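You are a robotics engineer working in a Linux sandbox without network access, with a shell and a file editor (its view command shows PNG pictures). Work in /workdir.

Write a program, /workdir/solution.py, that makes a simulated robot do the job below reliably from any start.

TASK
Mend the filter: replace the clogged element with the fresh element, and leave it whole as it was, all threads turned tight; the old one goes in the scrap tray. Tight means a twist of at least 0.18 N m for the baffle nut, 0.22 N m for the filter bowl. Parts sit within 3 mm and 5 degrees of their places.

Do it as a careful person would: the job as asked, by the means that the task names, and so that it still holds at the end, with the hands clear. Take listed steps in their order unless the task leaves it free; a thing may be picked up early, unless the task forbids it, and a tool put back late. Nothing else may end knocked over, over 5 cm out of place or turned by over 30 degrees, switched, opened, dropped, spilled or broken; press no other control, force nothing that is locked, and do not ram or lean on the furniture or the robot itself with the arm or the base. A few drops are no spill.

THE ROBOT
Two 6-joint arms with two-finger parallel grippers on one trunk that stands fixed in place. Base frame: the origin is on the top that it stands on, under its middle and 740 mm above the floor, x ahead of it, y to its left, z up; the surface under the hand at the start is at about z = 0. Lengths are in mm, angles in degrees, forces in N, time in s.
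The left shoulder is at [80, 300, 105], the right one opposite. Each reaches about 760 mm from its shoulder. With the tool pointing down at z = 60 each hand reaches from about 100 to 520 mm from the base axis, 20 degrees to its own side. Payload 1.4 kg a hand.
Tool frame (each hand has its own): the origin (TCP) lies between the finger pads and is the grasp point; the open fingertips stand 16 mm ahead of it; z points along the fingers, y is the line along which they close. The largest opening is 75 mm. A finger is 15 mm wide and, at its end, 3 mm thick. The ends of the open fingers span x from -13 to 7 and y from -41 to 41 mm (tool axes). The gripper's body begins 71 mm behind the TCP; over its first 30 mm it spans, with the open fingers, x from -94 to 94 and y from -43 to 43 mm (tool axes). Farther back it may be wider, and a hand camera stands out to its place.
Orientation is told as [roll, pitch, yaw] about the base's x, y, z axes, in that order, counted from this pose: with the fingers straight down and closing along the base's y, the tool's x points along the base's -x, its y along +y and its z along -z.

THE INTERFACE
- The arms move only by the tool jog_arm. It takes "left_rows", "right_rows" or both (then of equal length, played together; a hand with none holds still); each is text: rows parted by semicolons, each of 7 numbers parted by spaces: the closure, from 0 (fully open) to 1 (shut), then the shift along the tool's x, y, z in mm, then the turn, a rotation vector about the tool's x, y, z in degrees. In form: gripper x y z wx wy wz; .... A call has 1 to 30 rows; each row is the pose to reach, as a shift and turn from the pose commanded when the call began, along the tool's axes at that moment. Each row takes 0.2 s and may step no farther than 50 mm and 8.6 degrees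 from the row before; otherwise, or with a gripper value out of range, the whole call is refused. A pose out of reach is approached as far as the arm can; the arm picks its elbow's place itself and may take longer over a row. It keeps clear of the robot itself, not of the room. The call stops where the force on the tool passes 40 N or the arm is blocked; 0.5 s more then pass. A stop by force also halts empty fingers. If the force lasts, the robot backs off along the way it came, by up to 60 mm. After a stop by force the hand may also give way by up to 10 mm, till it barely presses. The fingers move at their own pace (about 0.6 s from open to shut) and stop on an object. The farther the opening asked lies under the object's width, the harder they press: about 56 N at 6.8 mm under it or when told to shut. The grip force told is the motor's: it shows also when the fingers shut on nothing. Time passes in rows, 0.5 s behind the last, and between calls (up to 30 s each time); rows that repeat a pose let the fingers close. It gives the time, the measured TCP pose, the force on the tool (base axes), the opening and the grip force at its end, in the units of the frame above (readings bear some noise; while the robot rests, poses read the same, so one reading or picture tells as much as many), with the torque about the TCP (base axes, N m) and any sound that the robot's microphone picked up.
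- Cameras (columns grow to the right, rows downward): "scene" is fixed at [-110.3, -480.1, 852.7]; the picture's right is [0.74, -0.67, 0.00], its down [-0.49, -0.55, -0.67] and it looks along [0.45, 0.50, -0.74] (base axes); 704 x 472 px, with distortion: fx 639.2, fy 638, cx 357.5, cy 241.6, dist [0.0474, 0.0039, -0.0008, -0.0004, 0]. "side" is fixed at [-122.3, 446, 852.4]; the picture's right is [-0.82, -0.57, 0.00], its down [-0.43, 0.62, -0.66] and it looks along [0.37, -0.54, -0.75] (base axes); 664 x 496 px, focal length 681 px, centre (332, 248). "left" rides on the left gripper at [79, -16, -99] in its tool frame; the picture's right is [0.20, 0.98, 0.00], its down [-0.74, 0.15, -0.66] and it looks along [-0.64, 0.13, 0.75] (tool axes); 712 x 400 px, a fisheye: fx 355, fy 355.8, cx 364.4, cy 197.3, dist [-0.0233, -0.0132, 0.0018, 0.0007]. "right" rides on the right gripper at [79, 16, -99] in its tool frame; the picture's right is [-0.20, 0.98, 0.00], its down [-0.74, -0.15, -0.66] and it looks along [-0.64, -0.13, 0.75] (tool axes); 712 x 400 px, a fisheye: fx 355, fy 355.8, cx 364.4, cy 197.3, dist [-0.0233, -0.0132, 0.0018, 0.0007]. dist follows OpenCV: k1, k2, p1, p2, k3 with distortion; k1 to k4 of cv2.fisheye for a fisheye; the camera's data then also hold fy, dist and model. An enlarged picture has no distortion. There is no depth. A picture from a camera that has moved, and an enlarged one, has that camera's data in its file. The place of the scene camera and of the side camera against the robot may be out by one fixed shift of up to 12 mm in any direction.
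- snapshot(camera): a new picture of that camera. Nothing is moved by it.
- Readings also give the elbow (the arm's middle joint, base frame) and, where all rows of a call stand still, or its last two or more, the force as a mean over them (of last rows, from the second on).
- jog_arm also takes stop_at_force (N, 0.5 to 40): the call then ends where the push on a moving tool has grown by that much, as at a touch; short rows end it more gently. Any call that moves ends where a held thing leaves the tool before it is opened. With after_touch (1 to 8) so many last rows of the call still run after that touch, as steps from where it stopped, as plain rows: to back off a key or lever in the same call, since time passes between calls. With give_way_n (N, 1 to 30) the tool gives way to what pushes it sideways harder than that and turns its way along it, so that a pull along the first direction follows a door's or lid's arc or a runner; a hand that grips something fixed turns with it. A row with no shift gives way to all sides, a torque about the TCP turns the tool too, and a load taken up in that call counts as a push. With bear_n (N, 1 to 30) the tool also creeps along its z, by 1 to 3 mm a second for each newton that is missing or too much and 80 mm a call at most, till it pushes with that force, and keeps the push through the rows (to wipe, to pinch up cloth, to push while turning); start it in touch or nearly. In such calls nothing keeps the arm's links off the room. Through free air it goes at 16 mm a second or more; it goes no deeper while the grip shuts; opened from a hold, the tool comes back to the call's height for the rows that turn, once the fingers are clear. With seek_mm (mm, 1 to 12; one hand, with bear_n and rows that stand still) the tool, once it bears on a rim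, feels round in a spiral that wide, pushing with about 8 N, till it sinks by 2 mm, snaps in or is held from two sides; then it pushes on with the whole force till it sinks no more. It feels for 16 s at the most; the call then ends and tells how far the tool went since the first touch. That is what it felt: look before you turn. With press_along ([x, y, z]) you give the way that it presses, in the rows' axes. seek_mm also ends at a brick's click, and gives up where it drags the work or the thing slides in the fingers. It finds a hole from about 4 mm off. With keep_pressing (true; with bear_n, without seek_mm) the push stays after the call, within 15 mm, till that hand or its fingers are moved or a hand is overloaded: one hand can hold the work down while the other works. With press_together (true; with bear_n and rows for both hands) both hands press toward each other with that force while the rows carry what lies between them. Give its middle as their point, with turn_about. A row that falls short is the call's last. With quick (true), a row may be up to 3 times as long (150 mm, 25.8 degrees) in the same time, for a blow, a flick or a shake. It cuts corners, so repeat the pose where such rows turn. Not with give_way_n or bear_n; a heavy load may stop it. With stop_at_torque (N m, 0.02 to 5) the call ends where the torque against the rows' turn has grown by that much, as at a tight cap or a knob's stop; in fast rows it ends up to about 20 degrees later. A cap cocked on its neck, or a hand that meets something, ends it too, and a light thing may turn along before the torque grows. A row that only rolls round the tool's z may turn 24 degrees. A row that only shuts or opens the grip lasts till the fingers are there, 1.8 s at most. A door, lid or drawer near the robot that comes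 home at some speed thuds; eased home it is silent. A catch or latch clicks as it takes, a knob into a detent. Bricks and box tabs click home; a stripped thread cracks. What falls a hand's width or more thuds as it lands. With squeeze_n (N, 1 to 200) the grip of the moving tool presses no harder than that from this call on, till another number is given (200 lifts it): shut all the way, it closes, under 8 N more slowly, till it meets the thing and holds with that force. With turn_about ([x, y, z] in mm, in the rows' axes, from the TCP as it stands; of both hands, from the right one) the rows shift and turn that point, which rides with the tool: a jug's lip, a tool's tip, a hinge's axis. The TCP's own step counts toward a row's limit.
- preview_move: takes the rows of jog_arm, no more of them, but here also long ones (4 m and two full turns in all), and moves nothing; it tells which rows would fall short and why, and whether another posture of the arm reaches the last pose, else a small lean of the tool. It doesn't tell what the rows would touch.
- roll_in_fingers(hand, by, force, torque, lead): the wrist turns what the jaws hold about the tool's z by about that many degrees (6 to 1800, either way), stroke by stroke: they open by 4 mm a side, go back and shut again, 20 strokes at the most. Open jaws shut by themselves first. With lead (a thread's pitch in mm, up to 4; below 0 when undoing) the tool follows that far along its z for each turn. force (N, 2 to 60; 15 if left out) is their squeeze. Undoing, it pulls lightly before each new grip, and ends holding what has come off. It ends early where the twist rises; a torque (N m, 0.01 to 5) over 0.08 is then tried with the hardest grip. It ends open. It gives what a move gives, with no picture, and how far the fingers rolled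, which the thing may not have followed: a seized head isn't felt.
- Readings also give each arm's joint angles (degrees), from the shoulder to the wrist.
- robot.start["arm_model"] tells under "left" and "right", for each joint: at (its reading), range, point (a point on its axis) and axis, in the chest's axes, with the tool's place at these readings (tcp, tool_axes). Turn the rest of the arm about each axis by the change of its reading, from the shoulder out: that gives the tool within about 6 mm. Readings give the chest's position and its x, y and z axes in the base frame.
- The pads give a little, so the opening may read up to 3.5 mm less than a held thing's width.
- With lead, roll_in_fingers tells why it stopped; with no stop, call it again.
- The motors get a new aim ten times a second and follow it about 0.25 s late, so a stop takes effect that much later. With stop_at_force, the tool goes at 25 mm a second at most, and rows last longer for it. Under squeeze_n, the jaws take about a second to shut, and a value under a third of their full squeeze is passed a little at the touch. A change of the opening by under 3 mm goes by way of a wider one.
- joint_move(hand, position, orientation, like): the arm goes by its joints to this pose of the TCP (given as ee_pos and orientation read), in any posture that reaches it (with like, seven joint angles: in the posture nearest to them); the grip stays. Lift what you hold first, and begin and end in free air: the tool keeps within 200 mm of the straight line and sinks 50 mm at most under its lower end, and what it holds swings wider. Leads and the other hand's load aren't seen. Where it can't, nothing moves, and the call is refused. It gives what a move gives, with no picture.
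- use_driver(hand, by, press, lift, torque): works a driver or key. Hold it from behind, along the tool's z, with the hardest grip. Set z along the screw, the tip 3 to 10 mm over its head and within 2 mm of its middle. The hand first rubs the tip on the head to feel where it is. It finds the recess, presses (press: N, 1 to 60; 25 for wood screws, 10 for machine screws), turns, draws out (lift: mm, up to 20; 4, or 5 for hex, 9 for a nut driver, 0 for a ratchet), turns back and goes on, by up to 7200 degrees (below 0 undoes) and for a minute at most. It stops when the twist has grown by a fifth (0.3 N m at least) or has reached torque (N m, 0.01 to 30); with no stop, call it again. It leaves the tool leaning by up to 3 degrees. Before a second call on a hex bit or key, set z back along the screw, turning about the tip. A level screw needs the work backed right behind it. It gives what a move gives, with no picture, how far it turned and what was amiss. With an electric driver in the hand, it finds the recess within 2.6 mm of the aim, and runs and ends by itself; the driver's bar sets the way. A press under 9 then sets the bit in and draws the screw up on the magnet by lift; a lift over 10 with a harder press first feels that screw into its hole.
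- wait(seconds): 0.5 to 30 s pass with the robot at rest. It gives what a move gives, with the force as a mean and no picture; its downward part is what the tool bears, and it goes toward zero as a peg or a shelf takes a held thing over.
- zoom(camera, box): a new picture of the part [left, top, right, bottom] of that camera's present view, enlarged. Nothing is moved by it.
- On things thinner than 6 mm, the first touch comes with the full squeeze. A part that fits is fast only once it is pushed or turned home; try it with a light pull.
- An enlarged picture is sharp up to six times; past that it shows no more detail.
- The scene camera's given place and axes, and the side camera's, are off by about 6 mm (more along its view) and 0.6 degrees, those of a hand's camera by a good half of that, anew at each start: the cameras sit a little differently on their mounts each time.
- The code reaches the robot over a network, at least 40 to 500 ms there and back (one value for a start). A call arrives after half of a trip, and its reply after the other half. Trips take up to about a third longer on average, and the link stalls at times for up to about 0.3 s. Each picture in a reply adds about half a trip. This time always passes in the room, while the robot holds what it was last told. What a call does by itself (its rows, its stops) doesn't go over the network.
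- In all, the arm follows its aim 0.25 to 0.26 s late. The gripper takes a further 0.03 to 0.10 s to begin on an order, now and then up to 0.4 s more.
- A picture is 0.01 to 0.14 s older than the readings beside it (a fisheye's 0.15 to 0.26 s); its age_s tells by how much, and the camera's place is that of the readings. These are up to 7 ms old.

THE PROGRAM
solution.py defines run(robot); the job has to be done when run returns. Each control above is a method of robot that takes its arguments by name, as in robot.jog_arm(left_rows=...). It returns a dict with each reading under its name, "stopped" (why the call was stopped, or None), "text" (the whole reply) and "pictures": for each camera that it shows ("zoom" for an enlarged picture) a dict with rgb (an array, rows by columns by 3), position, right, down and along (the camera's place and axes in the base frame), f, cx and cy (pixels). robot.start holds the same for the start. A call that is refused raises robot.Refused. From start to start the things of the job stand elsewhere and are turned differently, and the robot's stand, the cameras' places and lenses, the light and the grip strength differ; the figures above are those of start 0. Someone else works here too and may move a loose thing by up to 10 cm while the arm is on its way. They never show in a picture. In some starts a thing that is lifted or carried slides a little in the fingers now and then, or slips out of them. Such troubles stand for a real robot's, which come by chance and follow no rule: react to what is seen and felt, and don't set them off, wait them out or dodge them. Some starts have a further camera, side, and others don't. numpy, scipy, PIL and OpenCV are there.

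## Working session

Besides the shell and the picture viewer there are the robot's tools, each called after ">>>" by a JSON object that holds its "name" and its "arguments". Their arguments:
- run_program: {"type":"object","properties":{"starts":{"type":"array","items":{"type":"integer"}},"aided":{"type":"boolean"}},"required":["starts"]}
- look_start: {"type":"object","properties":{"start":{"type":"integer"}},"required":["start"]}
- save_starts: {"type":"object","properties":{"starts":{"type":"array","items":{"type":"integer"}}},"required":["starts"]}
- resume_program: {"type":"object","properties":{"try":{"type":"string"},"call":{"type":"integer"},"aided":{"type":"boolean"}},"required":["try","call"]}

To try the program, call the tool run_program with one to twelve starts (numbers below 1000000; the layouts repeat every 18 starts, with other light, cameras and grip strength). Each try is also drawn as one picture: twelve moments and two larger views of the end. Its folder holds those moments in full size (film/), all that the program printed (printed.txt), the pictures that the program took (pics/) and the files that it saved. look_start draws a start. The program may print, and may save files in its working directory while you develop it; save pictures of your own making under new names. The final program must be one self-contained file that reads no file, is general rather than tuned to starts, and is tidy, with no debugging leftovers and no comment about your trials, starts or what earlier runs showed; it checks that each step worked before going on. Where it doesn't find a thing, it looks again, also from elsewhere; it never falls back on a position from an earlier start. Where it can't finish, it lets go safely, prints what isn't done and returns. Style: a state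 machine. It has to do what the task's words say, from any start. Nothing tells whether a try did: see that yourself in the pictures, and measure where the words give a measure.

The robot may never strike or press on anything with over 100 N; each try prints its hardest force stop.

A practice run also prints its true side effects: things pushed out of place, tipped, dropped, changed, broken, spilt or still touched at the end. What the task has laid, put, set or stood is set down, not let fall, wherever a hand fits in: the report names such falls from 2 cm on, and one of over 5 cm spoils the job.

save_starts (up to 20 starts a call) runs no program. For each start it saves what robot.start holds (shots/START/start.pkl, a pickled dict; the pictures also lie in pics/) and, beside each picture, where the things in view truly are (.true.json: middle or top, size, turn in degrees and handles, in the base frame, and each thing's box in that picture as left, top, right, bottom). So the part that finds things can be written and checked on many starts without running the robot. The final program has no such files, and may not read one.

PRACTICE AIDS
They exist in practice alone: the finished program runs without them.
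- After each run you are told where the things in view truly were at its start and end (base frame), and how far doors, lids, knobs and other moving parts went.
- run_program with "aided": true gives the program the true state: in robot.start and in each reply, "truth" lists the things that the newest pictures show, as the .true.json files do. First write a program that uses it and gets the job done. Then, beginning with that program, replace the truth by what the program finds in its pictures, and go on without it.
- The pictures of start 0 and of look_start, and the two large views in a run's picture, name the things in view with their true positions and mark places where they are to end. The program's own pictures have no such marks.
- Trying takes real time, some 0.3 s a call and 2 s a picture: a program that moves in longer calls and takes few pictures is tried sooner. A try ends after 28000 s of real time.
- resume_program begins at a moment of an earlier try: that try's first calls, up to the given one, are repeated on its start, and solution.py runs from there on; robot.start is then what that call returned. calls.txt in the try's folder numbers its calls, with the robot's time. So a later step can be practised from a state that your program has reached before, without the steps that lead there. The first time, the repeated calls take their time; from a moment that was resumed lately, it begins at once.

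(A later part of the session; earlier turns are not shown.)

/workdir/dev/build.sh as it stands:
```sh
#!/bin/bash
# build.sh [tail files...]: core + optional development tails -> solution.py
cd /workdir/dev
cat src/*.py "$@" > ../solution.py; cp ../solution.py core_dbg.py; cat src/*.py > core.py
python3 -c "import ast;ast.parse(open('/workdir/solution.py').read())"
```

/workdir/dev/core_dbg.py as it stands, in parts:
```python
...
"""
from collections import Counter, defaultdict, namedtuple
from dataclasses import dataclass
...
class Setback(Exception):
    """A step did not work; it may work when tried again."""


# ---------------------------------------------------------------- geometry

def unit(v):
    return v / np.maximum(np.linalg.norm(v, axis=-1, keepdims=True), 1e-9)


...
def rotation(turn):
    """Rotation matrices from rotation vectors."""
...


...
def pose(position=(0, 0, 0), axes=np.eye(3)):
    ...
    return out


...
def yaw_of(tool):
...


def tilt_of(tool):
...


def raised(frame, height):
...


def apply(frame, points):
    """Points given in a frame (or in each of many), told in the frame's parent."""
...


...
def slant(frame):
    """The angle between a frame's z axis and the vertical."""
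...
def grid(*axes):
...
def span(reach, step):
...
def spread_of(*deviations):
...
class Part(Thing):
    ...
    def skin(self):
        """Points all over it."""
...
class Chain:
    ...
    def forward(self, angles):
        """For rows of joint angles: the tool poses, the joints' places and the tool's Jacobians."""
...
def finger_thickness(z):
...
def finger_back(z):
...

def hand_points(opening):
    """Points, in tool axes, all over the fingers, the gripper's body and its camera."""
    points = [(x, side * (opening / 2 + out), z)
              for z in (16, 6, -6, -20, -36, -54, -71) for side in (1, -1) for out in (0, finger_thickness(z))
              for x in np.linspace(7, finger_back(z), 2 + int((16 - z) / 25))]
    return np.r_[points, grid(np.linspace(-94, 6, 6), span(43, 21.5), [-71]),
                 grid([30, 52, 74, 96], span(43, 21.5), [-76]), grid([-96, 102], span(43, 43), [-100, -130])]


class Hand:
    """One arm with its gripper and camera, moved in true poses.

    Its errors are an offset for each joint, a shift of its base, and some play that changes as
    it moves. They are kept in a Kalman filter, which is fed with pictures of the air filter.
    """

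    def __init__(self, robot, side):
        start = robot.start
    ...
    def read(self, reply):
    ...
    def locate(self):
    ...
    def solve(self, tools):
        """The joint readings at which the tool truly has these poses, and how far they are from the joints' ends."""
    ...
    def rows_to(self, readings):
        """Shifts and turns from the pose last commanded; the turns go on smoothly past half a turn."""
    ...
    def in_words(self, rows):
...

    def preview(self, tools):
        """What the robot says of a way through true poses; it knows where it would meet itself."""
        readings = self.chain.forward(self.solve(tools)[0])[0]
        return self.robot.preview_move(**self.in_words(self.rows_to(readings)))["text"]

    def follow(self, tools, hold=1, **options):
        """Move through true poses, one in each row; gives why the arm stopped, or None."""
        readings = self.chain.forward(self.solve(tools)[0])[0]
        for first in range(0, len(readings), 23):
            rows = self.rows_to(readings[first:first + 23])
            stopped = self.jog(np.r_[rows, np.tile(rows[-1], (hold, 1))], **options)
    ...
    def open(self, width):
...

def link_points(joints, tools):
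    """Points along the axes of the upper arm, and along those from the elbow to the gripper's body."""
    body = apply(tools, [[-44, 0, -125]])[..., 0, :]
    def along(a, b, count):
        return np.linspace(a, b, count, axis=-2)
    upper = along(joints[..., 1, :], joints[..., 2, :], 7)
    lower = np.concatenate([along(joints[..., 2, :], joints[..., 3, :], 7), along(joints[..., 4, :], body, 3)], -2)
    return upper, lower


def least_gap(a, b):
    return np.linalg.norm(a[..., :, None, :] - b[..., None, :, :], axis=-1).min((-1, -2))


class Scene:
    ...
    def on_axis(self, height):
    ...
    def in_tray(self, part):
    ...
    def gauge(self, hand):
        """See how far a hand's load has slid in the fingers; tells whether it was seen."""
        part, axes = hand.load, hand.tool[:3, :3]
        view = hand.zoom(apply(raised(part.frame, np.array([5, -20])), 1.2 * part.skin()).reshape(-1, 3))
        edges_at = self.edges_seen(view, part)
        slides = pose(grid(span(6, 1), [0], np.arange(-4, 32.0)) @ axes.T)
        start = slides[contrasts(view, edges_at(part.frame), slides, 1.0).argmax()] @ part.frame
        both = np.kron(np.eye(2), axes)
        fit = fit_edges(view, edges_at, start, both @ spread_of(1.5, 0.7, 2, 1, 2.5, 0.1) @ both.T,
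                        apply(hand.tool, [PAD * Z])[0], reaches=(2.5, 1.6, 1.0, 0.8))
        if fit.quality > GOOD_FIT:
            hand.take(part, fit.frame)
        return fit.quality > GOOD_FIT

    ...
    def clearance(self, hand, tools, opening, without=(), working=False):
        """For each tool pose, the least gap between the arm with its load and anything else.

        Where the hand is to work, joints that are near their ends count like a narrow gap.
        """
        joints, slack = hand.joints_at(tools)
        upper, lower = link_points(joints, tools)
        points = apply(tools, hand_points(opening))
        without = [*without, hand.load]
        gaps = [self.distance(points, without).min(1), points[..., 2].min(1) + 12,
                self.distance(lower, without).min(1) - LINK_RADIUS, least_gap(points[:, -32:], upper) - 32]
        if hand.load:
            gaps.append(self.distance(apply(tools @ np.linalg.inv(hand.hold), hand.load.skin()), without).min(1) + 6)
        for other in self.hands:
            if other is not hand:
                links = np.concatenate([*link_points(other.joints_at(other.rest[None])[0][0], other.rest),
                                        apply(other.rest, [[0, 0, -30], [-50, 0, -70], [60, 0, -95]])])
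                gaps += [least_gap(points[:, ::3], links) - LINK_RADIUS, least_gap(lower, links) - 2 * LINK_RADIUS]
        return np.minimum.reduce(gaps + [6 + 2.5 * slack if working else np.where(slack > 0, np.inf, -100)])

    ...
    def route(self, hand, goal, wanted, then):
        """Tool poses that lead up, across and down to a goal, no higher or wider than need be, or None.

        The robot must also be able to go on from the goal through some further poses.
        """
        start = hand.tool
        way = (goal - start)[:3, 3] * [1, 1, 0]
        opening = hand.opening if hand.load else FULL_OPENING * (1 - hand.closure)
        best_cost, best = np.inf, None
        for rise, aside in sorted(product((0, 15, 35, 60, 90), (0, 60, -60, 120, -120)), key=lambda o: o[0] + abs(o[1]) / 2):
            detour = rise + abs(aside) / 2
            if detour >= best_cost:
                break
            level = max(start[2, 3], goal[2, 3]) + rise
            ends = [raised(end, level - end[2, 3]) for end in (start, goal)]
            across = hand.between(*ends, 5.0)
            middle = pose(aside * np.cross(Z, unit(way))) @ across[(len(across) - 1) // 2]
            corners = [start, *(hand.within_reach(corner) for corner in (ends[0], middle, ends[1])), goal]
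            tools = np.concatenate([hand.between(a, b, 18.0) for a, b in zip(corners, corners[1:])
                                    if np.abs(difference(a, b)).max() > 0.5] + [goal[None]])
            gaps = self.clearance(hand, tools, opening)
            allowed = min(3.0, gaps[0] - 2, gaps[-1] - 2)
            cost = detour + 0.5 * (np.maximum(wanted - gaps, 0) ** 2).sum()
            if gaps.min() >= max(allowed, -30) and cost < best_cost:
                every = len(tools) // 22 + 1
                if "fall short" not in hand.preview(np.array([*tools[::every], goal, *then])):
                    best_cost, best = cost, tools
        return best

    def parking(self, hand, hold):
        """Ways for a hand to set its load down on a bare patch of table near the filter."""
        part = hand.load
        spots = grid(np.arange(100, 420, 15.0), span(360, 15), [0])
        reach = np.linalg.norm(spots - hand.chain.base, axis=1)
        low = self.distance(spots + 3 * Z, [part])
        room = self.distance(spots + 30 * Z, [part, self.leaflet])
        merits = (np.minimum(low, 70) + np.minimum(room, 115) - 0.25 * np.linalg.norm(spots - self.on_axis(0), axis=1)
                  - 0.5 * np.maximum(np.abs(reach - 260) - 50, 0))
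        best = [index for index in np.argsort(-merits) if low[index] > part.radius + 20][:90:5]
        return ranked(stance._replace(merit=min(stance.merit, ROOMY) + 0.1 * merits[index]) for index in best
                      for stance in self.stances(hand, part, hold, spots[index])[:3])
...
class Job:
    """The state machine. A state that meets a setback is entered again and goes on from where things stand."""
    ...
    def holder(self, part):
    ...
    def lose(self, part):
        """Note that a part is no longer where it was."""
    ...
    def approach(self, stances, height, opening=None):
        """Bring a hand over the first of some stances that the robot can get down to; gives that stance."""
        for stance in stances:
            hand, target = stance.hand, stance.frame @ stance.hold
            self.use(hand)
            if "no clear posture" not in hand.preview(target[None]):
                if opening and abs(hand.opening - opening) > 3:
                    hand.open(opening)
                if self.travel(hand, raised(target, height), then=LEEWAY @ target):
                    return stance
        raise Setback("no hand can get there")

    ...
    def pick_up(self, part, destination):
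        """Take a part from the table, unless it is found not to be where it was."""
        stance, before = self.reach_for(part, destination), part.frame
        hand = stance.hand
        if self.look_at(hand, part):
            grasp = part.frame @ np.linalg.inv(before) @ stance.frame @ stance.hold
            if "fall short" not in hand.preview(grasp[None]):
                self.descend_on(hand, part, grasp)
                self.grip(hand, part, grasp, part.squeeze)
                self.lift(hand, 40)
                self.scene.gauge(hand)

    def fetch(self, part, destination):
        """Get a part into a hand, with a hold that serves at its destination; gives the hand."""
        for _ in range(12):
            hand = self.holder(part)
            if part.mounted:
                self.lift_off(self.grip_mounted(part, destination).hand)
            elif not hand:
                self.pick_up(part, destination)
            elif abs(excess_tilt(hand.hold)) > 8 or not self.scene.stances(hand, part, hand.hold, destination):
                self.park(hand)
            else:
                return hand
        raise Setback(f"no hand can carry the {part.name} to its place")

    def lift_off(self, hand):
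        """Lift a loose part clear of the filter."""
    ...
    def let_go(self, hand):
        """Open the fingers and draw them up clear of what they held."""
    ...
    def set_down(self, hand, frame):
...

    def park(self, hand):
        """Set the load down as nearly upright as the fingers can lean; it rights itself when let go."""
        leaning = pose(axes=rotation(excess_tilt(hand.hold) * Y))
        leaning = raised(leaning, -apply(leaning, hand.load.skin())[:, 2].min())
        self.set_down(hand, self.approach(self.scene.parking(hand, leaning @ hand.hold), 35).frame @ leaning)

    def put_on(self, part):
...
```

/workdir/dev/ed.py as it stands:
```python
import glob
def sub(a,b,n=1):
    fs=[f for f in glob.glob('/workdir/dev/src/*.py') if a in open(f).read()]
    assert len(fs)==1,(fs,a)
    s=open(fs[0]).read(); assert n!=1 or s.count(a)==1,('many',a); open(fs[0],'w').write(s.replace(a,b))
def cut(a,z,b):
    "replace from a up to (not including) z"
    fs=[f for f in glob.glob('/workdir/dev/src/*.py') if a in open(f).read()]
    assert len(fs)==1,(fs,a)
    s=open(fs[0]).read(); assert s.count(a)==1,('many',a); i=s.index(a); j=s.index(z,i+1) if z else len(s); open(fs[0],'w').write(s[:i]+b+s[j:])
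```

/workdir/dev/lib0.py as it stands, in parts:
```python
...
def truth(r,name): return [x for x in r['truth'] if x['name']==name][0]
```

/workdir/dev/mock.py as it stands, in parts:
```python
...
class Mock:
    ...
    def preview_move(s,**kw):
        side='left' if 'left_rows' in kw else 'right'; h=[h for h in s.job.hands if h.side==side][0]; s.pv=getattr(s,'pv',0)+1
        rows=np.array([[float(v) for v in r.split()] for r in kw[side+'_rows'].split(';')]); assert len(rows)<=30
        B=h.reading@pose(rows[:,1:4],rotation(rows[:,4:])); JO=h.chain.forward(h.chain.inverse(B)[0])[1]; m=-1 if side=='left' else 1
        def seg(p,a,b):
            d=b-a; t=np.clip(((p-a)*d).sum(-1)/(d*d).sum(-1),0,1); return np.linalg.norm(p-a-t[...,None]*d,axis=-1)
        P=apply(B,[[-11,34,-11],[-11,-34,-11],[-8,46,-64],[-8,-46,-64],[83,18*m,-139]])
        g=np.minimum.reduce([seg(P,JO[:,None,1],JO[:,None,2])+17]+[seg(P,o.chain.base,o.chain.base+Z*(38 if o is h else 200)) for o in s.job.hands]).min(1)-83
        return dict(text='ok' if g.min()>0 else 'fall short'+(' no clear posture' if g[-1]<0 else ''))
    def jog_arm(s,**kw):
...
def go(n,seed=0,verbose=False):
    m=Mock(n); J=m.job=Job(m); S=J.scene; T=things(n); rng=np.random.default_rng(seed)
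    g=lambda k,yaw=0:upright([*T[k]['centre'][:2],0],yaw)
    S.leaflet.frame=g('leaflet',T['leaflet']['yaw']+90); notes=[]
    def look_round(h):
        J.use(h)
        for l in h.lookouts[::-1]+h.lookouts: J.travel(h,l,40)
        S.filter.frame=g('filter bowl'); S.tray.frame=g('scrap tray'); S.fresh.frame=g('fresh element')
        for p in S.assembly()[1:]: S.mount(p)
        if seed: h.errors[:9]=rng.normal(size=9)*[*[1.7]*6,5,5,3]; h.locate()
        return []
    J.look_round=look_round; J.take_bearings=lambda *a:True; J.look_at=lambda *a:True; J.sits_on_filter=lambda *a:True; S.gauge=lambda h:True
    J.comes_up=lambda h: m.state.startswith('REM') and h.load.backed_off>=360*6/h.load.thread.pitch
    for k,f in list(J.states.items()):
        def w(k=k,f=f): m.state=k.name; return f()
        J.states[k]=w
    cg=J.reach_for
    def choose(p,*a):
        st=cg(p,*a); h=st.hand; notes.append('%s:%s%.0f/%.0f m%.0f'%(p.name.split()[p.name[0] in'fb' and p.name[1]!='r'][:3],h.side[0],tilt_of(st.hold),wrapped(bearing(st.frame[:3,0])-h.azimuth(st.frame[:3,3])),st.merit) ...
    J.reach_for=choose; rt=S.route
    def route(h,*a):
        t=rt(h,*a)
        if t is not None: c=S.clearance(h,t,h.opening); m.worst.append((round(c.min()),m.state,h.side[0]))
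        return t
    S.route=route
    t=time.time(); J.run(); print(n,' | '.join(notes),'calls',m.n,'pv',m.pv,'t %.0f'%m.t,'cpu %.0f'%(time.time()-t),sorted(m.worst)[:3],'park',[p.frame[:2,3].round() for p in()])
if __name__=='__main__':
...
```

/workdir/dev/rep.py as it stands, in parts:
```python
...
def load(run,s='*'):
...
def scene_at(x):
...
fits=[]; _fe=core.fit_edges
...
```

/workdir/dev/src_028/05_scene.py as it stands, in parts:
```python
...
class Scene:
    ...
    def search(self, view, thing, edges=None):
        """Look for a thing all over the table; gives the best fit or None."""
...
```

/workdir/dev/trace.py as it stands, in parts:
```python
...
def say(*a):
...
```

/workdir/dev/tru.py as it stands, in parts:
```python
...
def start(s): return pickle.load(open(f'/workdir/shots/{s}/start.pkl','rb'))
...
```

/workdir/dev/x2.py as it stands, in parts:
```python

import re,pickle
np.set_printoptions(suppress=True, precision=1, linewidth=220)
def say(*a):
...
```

View /workdir/pics/a.png

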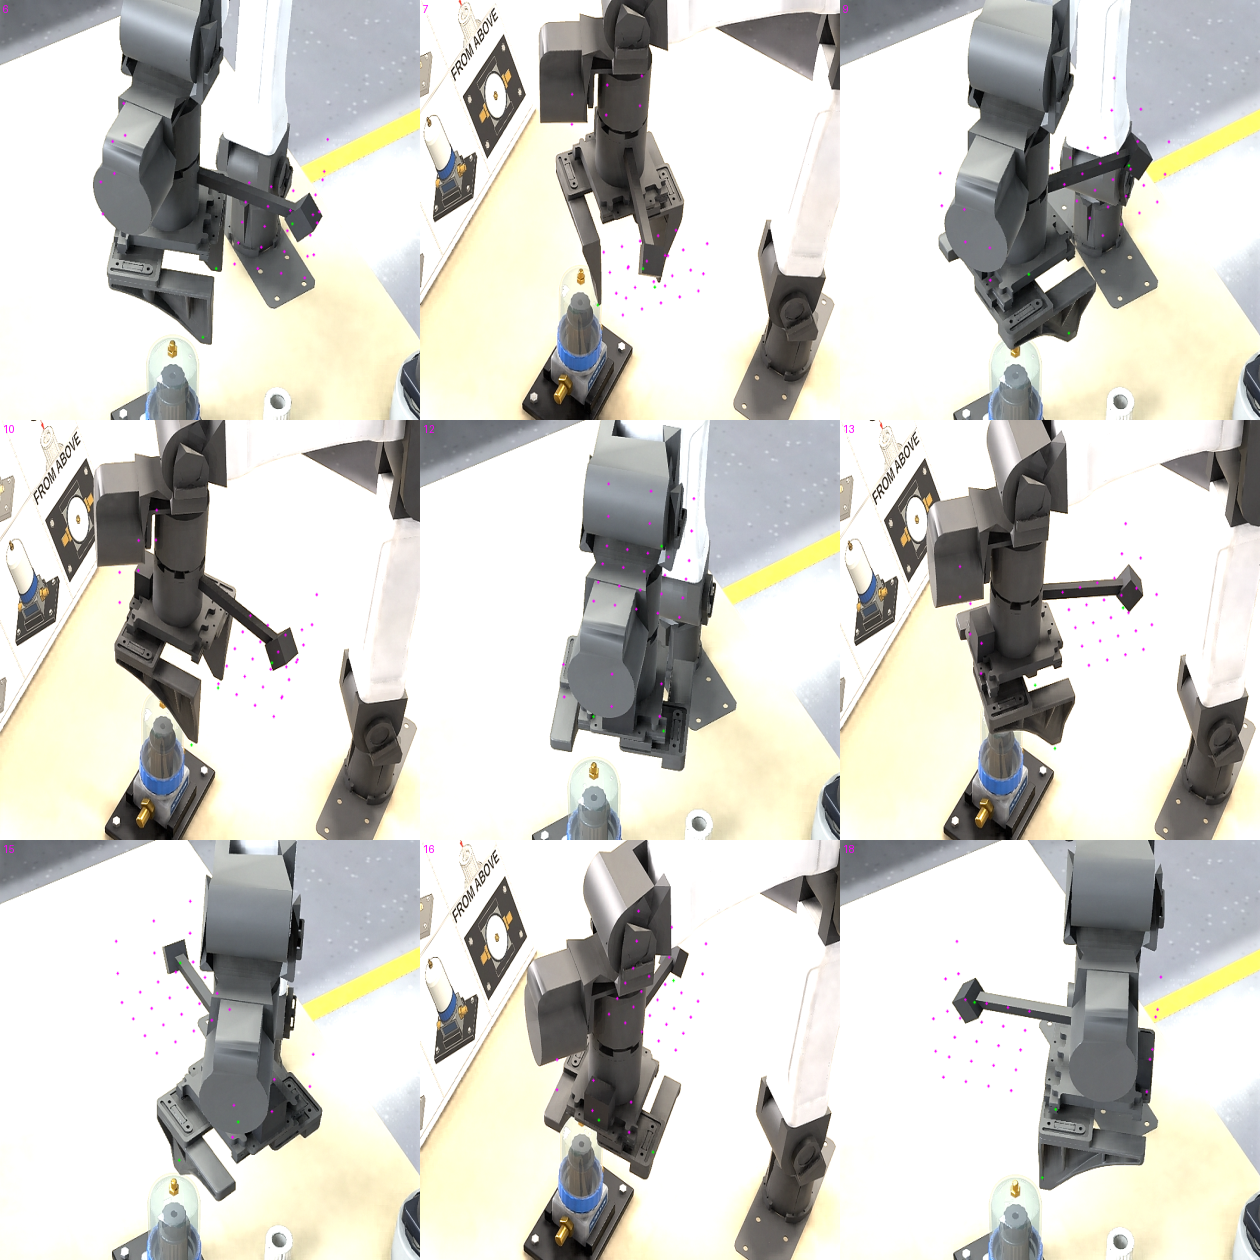

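```bash
cd /workdir/dev
python3 - <<'E'
from ed import *
cut('''def hand_points(opening):''','''class Hand:''','''def hand_points(opening, camera):
    """Points, in tool axes, all over the fingers, the gripper's body, and its camera on a boom."""
    fingers = [(x, side * (opening / 2 + out), z)
               for z in (16, 6, -6, -20, -36, -54, -71) for side in (1, -1) for out in (0, finger_thickness(z))
               for x in np.linspace(7, finger_back(z), 2 + int((16 - z) / 25))]
    return np.r_[fingers, grid(np.linspace(-94, 6, 6), span(43, 21.5), [-71]), grid([-96, 8], span(45, 45), [-100]),
                 np.linspace([0, 0, -105], camera[:3, 3], 4), apply(camera, grid([-16, 16], [-16, 16], [2, -30]))]


''')
sub("points = apply(tools, hand_points(opening))","points = apply(tools, hand_points(opening, hand.mount))")
sub("least_gap(points[:, -32:], upper) - 32]","least_gap(points[:, -18:], upper) - 34]")
cut('''def link_points(joints, tools):''','''def least_gap''','''def link_points(joints, tools):
    """Points along the upper arm, and from the elbow by the wrist's outlying motor to the gripper's body."""
    body, wrist = np.moveaxis(apply(tools, [[-44, 0, -125], [-44, 0, -180]]), -2, 0)
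    motor = wrist + 45 * unit((wrist - joints[..., 0, :]) * [1, 1, 0])
    upper = np.linspace(joints[..., 1, :], joints[..., 2, :], 12, axis=-2)
    lower = np.concatenate([np.linspace(joints[..., 2, :], joints[..., 3, :], 7, axis=-2),
                            np.linspace(joints[..., 4, :], body, 3, axis=-2), motor[..., None, :]], -2)
    return upper, lower


''')
sub('''    def preview(self, tools):
        """What the robot says of a way through true poses; it knows where it would meet itself."""
        readings = self.chain.forward(self.solve(tools)[0])[0]
        return self.robot.preview_move(**self.in_words(self.rows_to(readings)))["text"]
''','''    def preview(self, tools):
        """What the robot says of a way through true poses; it knows where it would meet itself."""
        readings = self.chain.forward(self.solve(tools)[0])[0]
        return self.robot.preview_move(**self.in_words(self.rows_to(readings)))["text"]

    def passes(self, tools):
        """Through how many of some true poses the robot would get."""
        short = re.search(r"fall short: row (\\d+)", self.preview(tools))
        return int(short[1]) - 1 if short else len(tools)
''')
sub("from collections import","import re\nfrom collections import")
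sub('''                every = len(tools) // 22 + 1
                if "fall short" not in hand.preview(np.array([*tools[::every], goal, *then])):
                    best_cost, best = cost, tools
''','''                trial = np.array([*tools[::len(tools) // 22 + 1], goal, *then])
                failing = len(trial) - hand.passes(trial)
                if not failing:
                    best_cost, best = cost, tools
                elif failing <= len(then):
                    break
''')
sub('''            if "fall short" not in hand.preview(grasp[None]):''','''            if hand.passes(grasp[None]):''')
sub('''    """A step did not work; it may work when tried again."""
''','''    """A step did not work; it may work when tried again."""


class NoWay(Setback):
    """No hand can get to where it is needed."""
''')
sub('''raise Setback("no hand can get there")''','''raise NoWay("no hand can get there")''')
sub('''    def parking(self, hand, hold):
        """Ways for a hand to set its load down on a bare patch of table near the filter."""''','''    def parking(self, hand, hold, wanted):
        """Ways for a hand to set its load down on bare table, near the filter and far from a part that is wanted."""''')
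sub('''        best = [index for index in np.argsort(-merits)''','''        if wanted is not part and wanted.frame is not None:
            merits += 0.5 * np.minimum(np.linalg.norm(spots - wanted.middle, axis=1), 240)
        best = [index for index in np.argsort(-merits)''')
sub('''    def park(self, hand):''','''    def park(self, hand, wanted=None):''')
sub('''        self.set_down(hand, self.approach(self.scene.parking(hand, leaning @ hand.hold), 35).frame @ leaning)
''','''        stances = self.scene.parking(hand, leaning @ hand.hold, wanted or self.scene.fresh)
        self.set_down(hand, self.approach(stances, 35).frame @ leaning)

    def make_room(self, part):
        """Move the loose part that is nearest to one which no hand can get at; tells whether there was one."""
        gaps = {other: np.linalg.norm(other.middle - part.middle) for other in self.scene.parts
                if other is not part and other.frame is not None and not (other.mounted or self.scene.in_tray(other))}
        other = min(gaps, key=gaps.get, default=None)
        if other is None or gaps[other] > 220:
            return False
        if not self.holder(other):
            self.pick_up(other, other.frame[:3, 3] * [1, 1, 0])
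        if self.holder(other):
            self.park(self.holder(other), part)
        return True
''')
sub('''                self.pick_up(part, destination)
''','''                try:
                    self.pick_up(part, destination)
                except NoWay:
                    if not self.make_room(part):
                        self.scene.ruled_out[part].append(part.middle * [1, 1, 0])
                        self.lose(part)
                        raise
''')
E
./build.sh
sed -i "s/return dict(text='ok' if g.min()>0 else 'fall short'+/return dict(text='ok' if g.min()>0 else 'fall short: row %d'%((g<=0).argmax()+1)+/" mock.py
python3 - <<'E'
s=open('/workdir/dev/mock.py').read()
s=s.replace("    S.route=route\n","    S.route=route; sd=J.set_down\n    def set_down(h,f): notes.append('@%.0f,%.0f'%tuple(f[:2,3])); sd(h,f)\n    J.set_down=set_down\n")
open('/workdir/dev/mock.py','w').write(s)
E
export OMP_NUM_THREADS=1; (python3 mock.py '[17,11,2,7,16,12,6,0,1]' > m0.txt 2>&1 &) ; python3 mock.py '[3,4,5,8,9,10,13,14,15]' > m1.txt 2>&1; sleep 20; cat m0.txt m1.txt | grep -v mended | cut -c1-330
```

```text
17 bow:r0/-88 m12 | @370,-240 | nut:r0/-88 m11 | @145,-15 | clo:l14/0 m9 | @290,160 | fre:l42/-50 m4 | nut:r0/0 m11 | bow:r0/0 m12 calls 260 pv 66 t 644 cpu 38 [(14, 'FIT_BOWL', 'r'), (14, 'FIT_FRESH', 'l'), (14, 'FIT_NUT', 'r')] park []
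11 bow:r0/-88 m12 | @295,-225 | nut:r0/-88 m12 | @295,-90 | clo:l7/0 m10 | @190,160 | fre:r0/-40 m12 | nut:r0/20 m11 | bow:r0/-10 m12 calls 258 pv 58 t 624 cpu 29 [(11, 'FIT_NUT', 'r'), (14, 'FIT_BOWL', 'r'), (14, 'FIT_FRESH', 'r')] park []
2 bow:r0/-88 m12 | @250,-210 | nut:r0/-88 m12 | @370,-285 | clo:l7/0 m10 | @190,210 | fre:r35/40 m8 | nut:r0/0 m11 | bow:r0/-10 m12 calls 261 pv 66 t 636 cpu 34 [(-24, 'SURVEY', 'l'), (14, 'FIT_BOWL', 'r'), (14, 'FIT_FRESH', 'r')] park []
7 bow:r0/-88 m12 | @130,-90 | nut:r0/-88 m12 | @280,-300 | clo:r14/0 m8 | @290,110 | fre:r7/10 m11 | nut:r0/0 m12 | bow:r0/0 m12 calls 252 pv 52 t 608 cpu 26 [(14, 'FIT_BOWL', 'r'), (14, 'FIT_FRESH', 'r'), (14, 'FIT_NUT', 'r')] park []
16 bow:r0/-88 m12 | @130,-90 | nut:r0/-88 m12 | @280,-300 | clo:r14/0 m8 | @290,110 | fre:r7/10 m11 | nut:r0/0 m12 | bow:r0/0 m12 calls 252 pv 52 t 608 cpu 26 [(14, 'FIT_BOWL', 'r'), (14, 'FIT_FRESH', 'r'), (14, 'FIT_NUT', 'r')] park []
12 bow:l0/-88 m12 | @100,105 | nut:l0/-88 m12 | @415,225 | clo:l0/0 m11 | @240,260 | fre:r7/0 m11 | nut:l0/0 m11 | bow:l0/20 m12 calls 256 pv 57 t 619 cpu 30 [(14, 'FIT_BOWL', 'l'), (14, 'FIT_FRESH', 'r'), (14, 'FIT_NUT', 'l')] park []
6 bow:l14/-88 m10 | @130,90 | nut:r7/-88 m11 | @130,-90 | clo:l7/0 m10 | @290,210 | fre:r7/-10 m11 | nut:r7/0 m10 | bow:l14/10 m10 calls 264 pv 61 t 639 cpu 29 [(14, 'FIT_BOWL', 'l'), (14, 'FIT_FRESH', 'r'), (14, 'FIT_NUT', 'r')] park []
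0 bow:r0/-88 m12 | @280,-240 | nut:r0/-88 m11 | @355,-360 | clo:l14/0 m9 | @290,160 | fre:r7/40 m10 | nut:r0/0 m11 | bow:r0/0 m12 calls 258 pv 54 t 628 cpu 25 [(14, 'FIT_BOWL', 'r'), (14, 'FIT_FRESH', 'r'), (14, 'FIT_NUT', 'r')] park []
1 bow:r0/-88 m12 | @130,-90 | nut:r0/-88 m12 | @265,-360 | clo:r14/0 m8 | @290,110 | fre:r7/0 m11 | nut:r0/0 m12 | bow:r0/0 m12 calls 253 pv 52 t 613 cpu 25 [(14, 'FIT_BOWL', 'r'), (14, 'FIT_FRESH', 'r'), (14, 'FIT_NUT', 'r')] park []
3 bow:l14/-88 m10 | @130,90 | nut:r7/-88 m11 | @370,-315 | clo:l7/0 m10 | @290,210 | fre:r7/-10 m11 | nut:r7/0 m10 | bow:l14/10 m10 calls 264 pv 60 t 641 cpu 32 [(12, 'FIT_BOWL', 'l'), (14, 'FIT_BOWL', 'l'), (14, 'FIT_FRESH', 'r')] park []
4 bow:r0/-88 m12 | @100,-90 | nut:r0/-88 m12 | @130,0 | clo:r7/0 m9 | @240,110 | fre:r0/-80 m11 | nut:r0/-20 m11 | bow:r0/-30 m12 calls 252 pv 57 t 607 cpu 29 [(11, 'FIT_NUT', 'r'), (14, 'FIT_BOWL', 'r'), (14, 'FIT_FRESH', 'r')] park []
5 bow:l14/-88 m10 | @130,90 | nut:r7/-88 m11 | @370,-255 | clo:l7/0 m10 | @290,210 | fre:r7/0 m11 | nut:r7/0 m10 | bow:l14/-10 m10 calls 264 pv 59 t 643 cpu 28 [(13, 'FIT_NUT', 'r'), (14, 'FIT_BOWL', 'l'), (14, 'FIT_BOWL', 'l')] park []
8 bow:l14/-88 m10 | @130,90 | nut:r7/-88 m11 | @370,-300 | clo:l7/0 m10 | @290,210 | fre:r7/0 m11 | nut:r7/0 m10 | bow:l14/10 m10 calls 264 pv 58 t 639 cpu 27 [(13, 'FIT_BOWL', 'l'), (14, 'FIT_BOWL', 'l'), (14, 'FIT_FRESH', 'r')] park []
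9 bow:l14/-88 m10 | @130,90 | nut:r7/-88 m11 | @340,-360 | clo:l7/0 m10 | @290,210 | fre:r7/0 m11 | nut:r7/0 m10 | bow:l14/10 m10 calls 265 pv 60 t 643 cpu 30 [(14, 'FIT_BOWL', 'l'), (14, 'FIT_FRESH', 'r'), (14, 'FIT_NUT', 'r')] park []
10 bow:r0/-88 m11 | @355,-285 | nut:r0/-88 m11 | @235,-360 | clo:l7/0 m10 | @240,210 | fre:r7/0 m11 | nut:r0/0 m12 | bow:r0/-30 m12 calls 262 pv 57 t 639 cpu 32 [(14, 'FIT_BOWL', 'r'), (14, 'FIT_FRESH', 'r'), (14, 'FIT_NUT', 'r')] park []
13 bow:r0/-88 m12 | @280,-300 | nut:r0/-88 m12 | @415,-255 | clo:r14/0 m8 | @290,110 | fre:r7/0 m11 | nut:r0/0 m11 | bow:r0/0 m12 calls 253 pv 54 t 612 cpu 25 [(14, 'FIT_BOWL', 'r'), (14, 'FIT_FRESH', 'r'), (14, 'FIT_NUT', 'r')] park []
14 bow:r0/-88 m12 | @130,-90 | nut:r0/-88 m11 | @280,-240 | clo:l14/0 m9 | @290,160 | fre:r7/-20 m10 | nut:r0/0 m11 | bow:r0/0 m12 calls 256 pv 54 t 623 cpu 26 [(14, 'FIT_BOWL', 'r'), (14, 'FIT_FRESH', 'r'), (14, 'FIT_NUT', 'r')] park []
15 bow:r0/-88 m12 | @115,30 | nut:r0/-88 m12 | @295,-345 | clo:l7/0 m9 | @240,160 | fre:r7/-10 m12 | nut:r0/0 m11 | bow:r0/-10 m12 calls 259 pv 57 t 632 cpu 29 [(14, 'FIT_BOWL', 'r'), (14, 'FIT_FRESH', 'r'), (14, 'FIT_NUT', 'r')] park []
```

```bash
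cd /workdir/dev; python3 - <<'E'
from ed import *
sub('''        if wanted is not part and wanted.frame is not None:
''','''        if wanted:
''')
sub("leaning @ hand.hold, wanted or self.scene.fresh)","leaning @ hand.hold, wanted)")
sub("near the filter and far from a part that is wanted.","near the filter and far from any part that is wanted.")
E
./build.sh; sed -i 's/).min(1)-83/).min(1)-87/' mock.py
cat > t33.py <<'E'
"gauge with several priors for the swing"
from rep import *
import sys,glob
from multiprocessing import Pool
def one(dn):
    res=[]; run,s=dn.split('/')[-1].split('_start'); d=load(run,s); F=None
    for x in d['shots']:
        if F is None and 'filter bowl' in x['truth']: F=np.array([*x['truth']['filter bowl']['centre'][:2],0.])
        if not x['stack'] or x['stack'][-1]!='gauge': continue
        S,h,v=scene_at(x); th=h.load; hold=h.hold; f0=th.frame
        for sw in (2.5,1.0,0.3):
            h.hold=hold; h.locate(); core.spread_of=lambda *a:np.diag(np.square([*a[:4],sw,a[5]])); del fits[:]; S.gauge(h); f=fits[-1][0]
            t=x['truth'][th.name]; e=apply(f.frame,[th.height/2*Z])[0]-S.on_axis(0)-(np.array(t['centre'])-F)
            e=e@rotation(yaw_of(h.tool)*Z); res.append((th.name,sw,f.quality,*e,slant(f.frame)-t['tilt'],tilt_of(h.hold)-tilt_of(hold)))
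    return res
if __name__=='__main__':
    R=sum(Pool(2).map(one,sorted(glob.glob('/workdir/runs/030*')),1),[])
    for k in sorted({r[:2] for r in R}):
        a=np.array([r[2:] for r in R if r[:2]==k]); print(k,len(a),'q %.2f min %.2f'%(a[:,0].mean(),a[:,0].min()),'err(fwd,left,up,slant,dtilt)',np.median(a[:,1:],0).round(1),a[:,1:].std(0).round(1))
E
export OMP_NUM_THREADS=1; python3 t33.py;  python3 mock.py '[17,11,2]' | cut -c1-300
```

```text
('baffle nut', 0.3) 32 q 0.95 min 0.83 err(fwd,left,up,slant,dtilt) [-0.7 -0.9 -0.3  0.1 -0. ] [4.1 2.6 1.5 1.3 0. ]
('baffle nut', 1.0) 32 q 0.95 min 0.85 err(fwd,left,up,slant,dtilt) [-0.6 -0.9 -0.3  0.1 -0.1] [4.1 2.6 1.5 1.3 0.1]
('baffle nut', 2.5) 32 q 0.95 min 0.87 err(fwd,left,up,slant,dtilt) [-0.6 -1.  -0.3  0.1 -0.2] [4.1 2.6 1.5 0.8 0.8]
('clogged element', 0.3) 27 q 0.73 min 0.49 err(fwd,left,up,slant,dtilt) [-0.7 -0.7  0.5 -0.5 -0. ] [3.3 2.7 2.3 1.5 0. ]
('clogged element', 1.0) 27 q 0.75 min 0.48 err(fwd,left,up,slant,dtilt) [-0.9 -0.7  0.9 -0.4 -0.3] [3.  2.7 2.2 1.8 0.8]
('clogged element', 2.5) 27 q 0.76 min 0.47 err(fwd,left,up,slant,dtilt) [-1.3 -0.6  1.   1.  -1.9] [2.9 2.7 2.1 2.3 1.6]
('filter bowl', 0.3) 43 q 0.96 min 0.90 err(fwd,left,up,slant,dtilt) [-0.8 -1.   0.6  0.1 -0. ] [4.3 1.8 1.1 0.5 0.1]
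('filter bowl', 1.0) 43 q 0.96 min 0.90 err(fwd,left,up,slant,dtilt) [-0.8 -1.   0.6  0.1 -0. ] [4.3 1.8 1.1 0.5 0.3]
('filter bowl', 2.5) 43 q 0.96 min 0.90 err(fwd,left,up,slant,dtilt) [-0.8 -1.   0.6  0.1 -0. ] [4.3 1.8 1.1 0.5 0.3]
('fresh element', 0.3) 20 q 0.76 min 0.44 err(fwd,left,up,slant,dtilt) [-0.  -0.8  0.4 -0.1 -0. ] [2.6 2.1 1.3 0.5 0.1]
('fresh element', 1.0) 20 q 0.77 min 0.44 err(fwd,left,up,slant,dtilt) [-0.1 -0.8  0.4  0.1 -0. ] [2.6 2.1 1.3 0.5 0.5]
('fresh element', 2.5) 20 q 0.77 min 0.47 err(fwd,left,up,slant,dtilt) [-0.2 -0.7  0.4  0.2 -0. ] [2.6 2.1 1.2 0.8 0.9]
The filter is mended.
17 bow:r0/-88 m12 | @130,-90 | nut:r0/-88 m11 | @280,-240 | clo:l14/0 m9 | @290,160 | fre:l42/-50 m4 | nut:r0/0 m11 | bow:r0/0 m12 calls 258 pv 65 t 638 cpu 33 [(14, 'FIT_BOWL', 'r'), (14, 'FIT_FRESH', 'l'), (14, 'FIT_NUT', 'r')] park []
The filter is mended.
11 bow:r0/-88 m12 | @295,-225 | nut:r0/-88 m12 | @280,-360 | clo:l7/0 m10 | @190,160 | fre:r0/-40 m12 | nut:r0/0 m12 | bow:r0/-10 m12 calls 259 pv 58 t 629 cpu 27 [(14, 'FIT_BOWL', 'r'), (14, 'FIT_FRESH', 'r'), (14, 'FIT_NUT', 'r')] park []
The filter is mended.
2 bow:r0/-88 m12 | @235,-195 | nut:r0/-88 m12 | @340,-300 | clo:l7/0 m10 | @190,210 | fre:r35/40 m8 | nut:r0/0 m11 | bow:r0/0 m12 calls 259 pv 64 t 633 cpu 33 [(-24, 'SURVEY', 'l'), (14, 'FIT_BOWL', 'r'), (14, 'FIT_FRESH', 'r')] park []
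```

```bash
cd /workdir/dev; python3 - <<'E'
from ed import *
sub("spread_of(1.5, 0.7, 2, 1, 2.5, 0.1)","spread_of(1.5, 0.7, 2, 1, 1, 0.1)")
E
cat > lay.py <<'E'

# ---- practice only: lay parts gently on their side, then forget where they are
PLAN={(205,34):'bowl nut',(366,-116):'fresh clogged',(168,-110):'nut fresh',(163,-80):'clogged bowl',(355,11):'fresh nut',(224,-187):'bowl fresh'}
_fetch=Job.fetch
def fetch(J,part,destination):
    if not hasattr(J,'todo'):
        c=next(t for t in J.robot.start['truth'] if t['name']=='fresh element' and 'centre' in t)['centre'] if any(t['name']=='fresh element' for t in J.robot.start['truth']) else J.robot.truth['fresh element']['centre']
        J.todo=next((v.split() for k,v in PLAN.items() if np.hypot(c[0]-k[0],c[1]-k[1])<4),[])
    key=next((k for k in J.todo if k in part.name),None)
    if key:
        J.todo.remove(key); S=J.scene; want=-35 if key=='nut' else -15
        if part.mounted: J.park(_fetch(J,part,S.on_axis(50)))
        g=J.grips; J.grips=lambda p,d:sorted(g(p,d),key=lambda s:abs(tilt_of(s.hold)-want))
        try:
            while not J.holder(part): J.pick_up(part,part.frame[:3,3]*[1,1,0])
        finally: del J.grips
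        h=J.holder(part); lean=pose(axes=rotation((tilt_of(h.hold)-45)*Y)); lean=raised(lean,-apply(lean,part.skin())[:,2].min())
        J.lower(h,J.approach(S.parking(h,lean@h.hold,None),35).frame@lean); J.let_go(h); J.lose(part); say('LAID',J.robot.n,part.name,slant(lean))
        raise Setback('laid on its side for practice')
    return _fetch(J,part,destination)
Job.fetch=fetch
E
./build.sh trace.py lay.py
```

```text
(no output)
```

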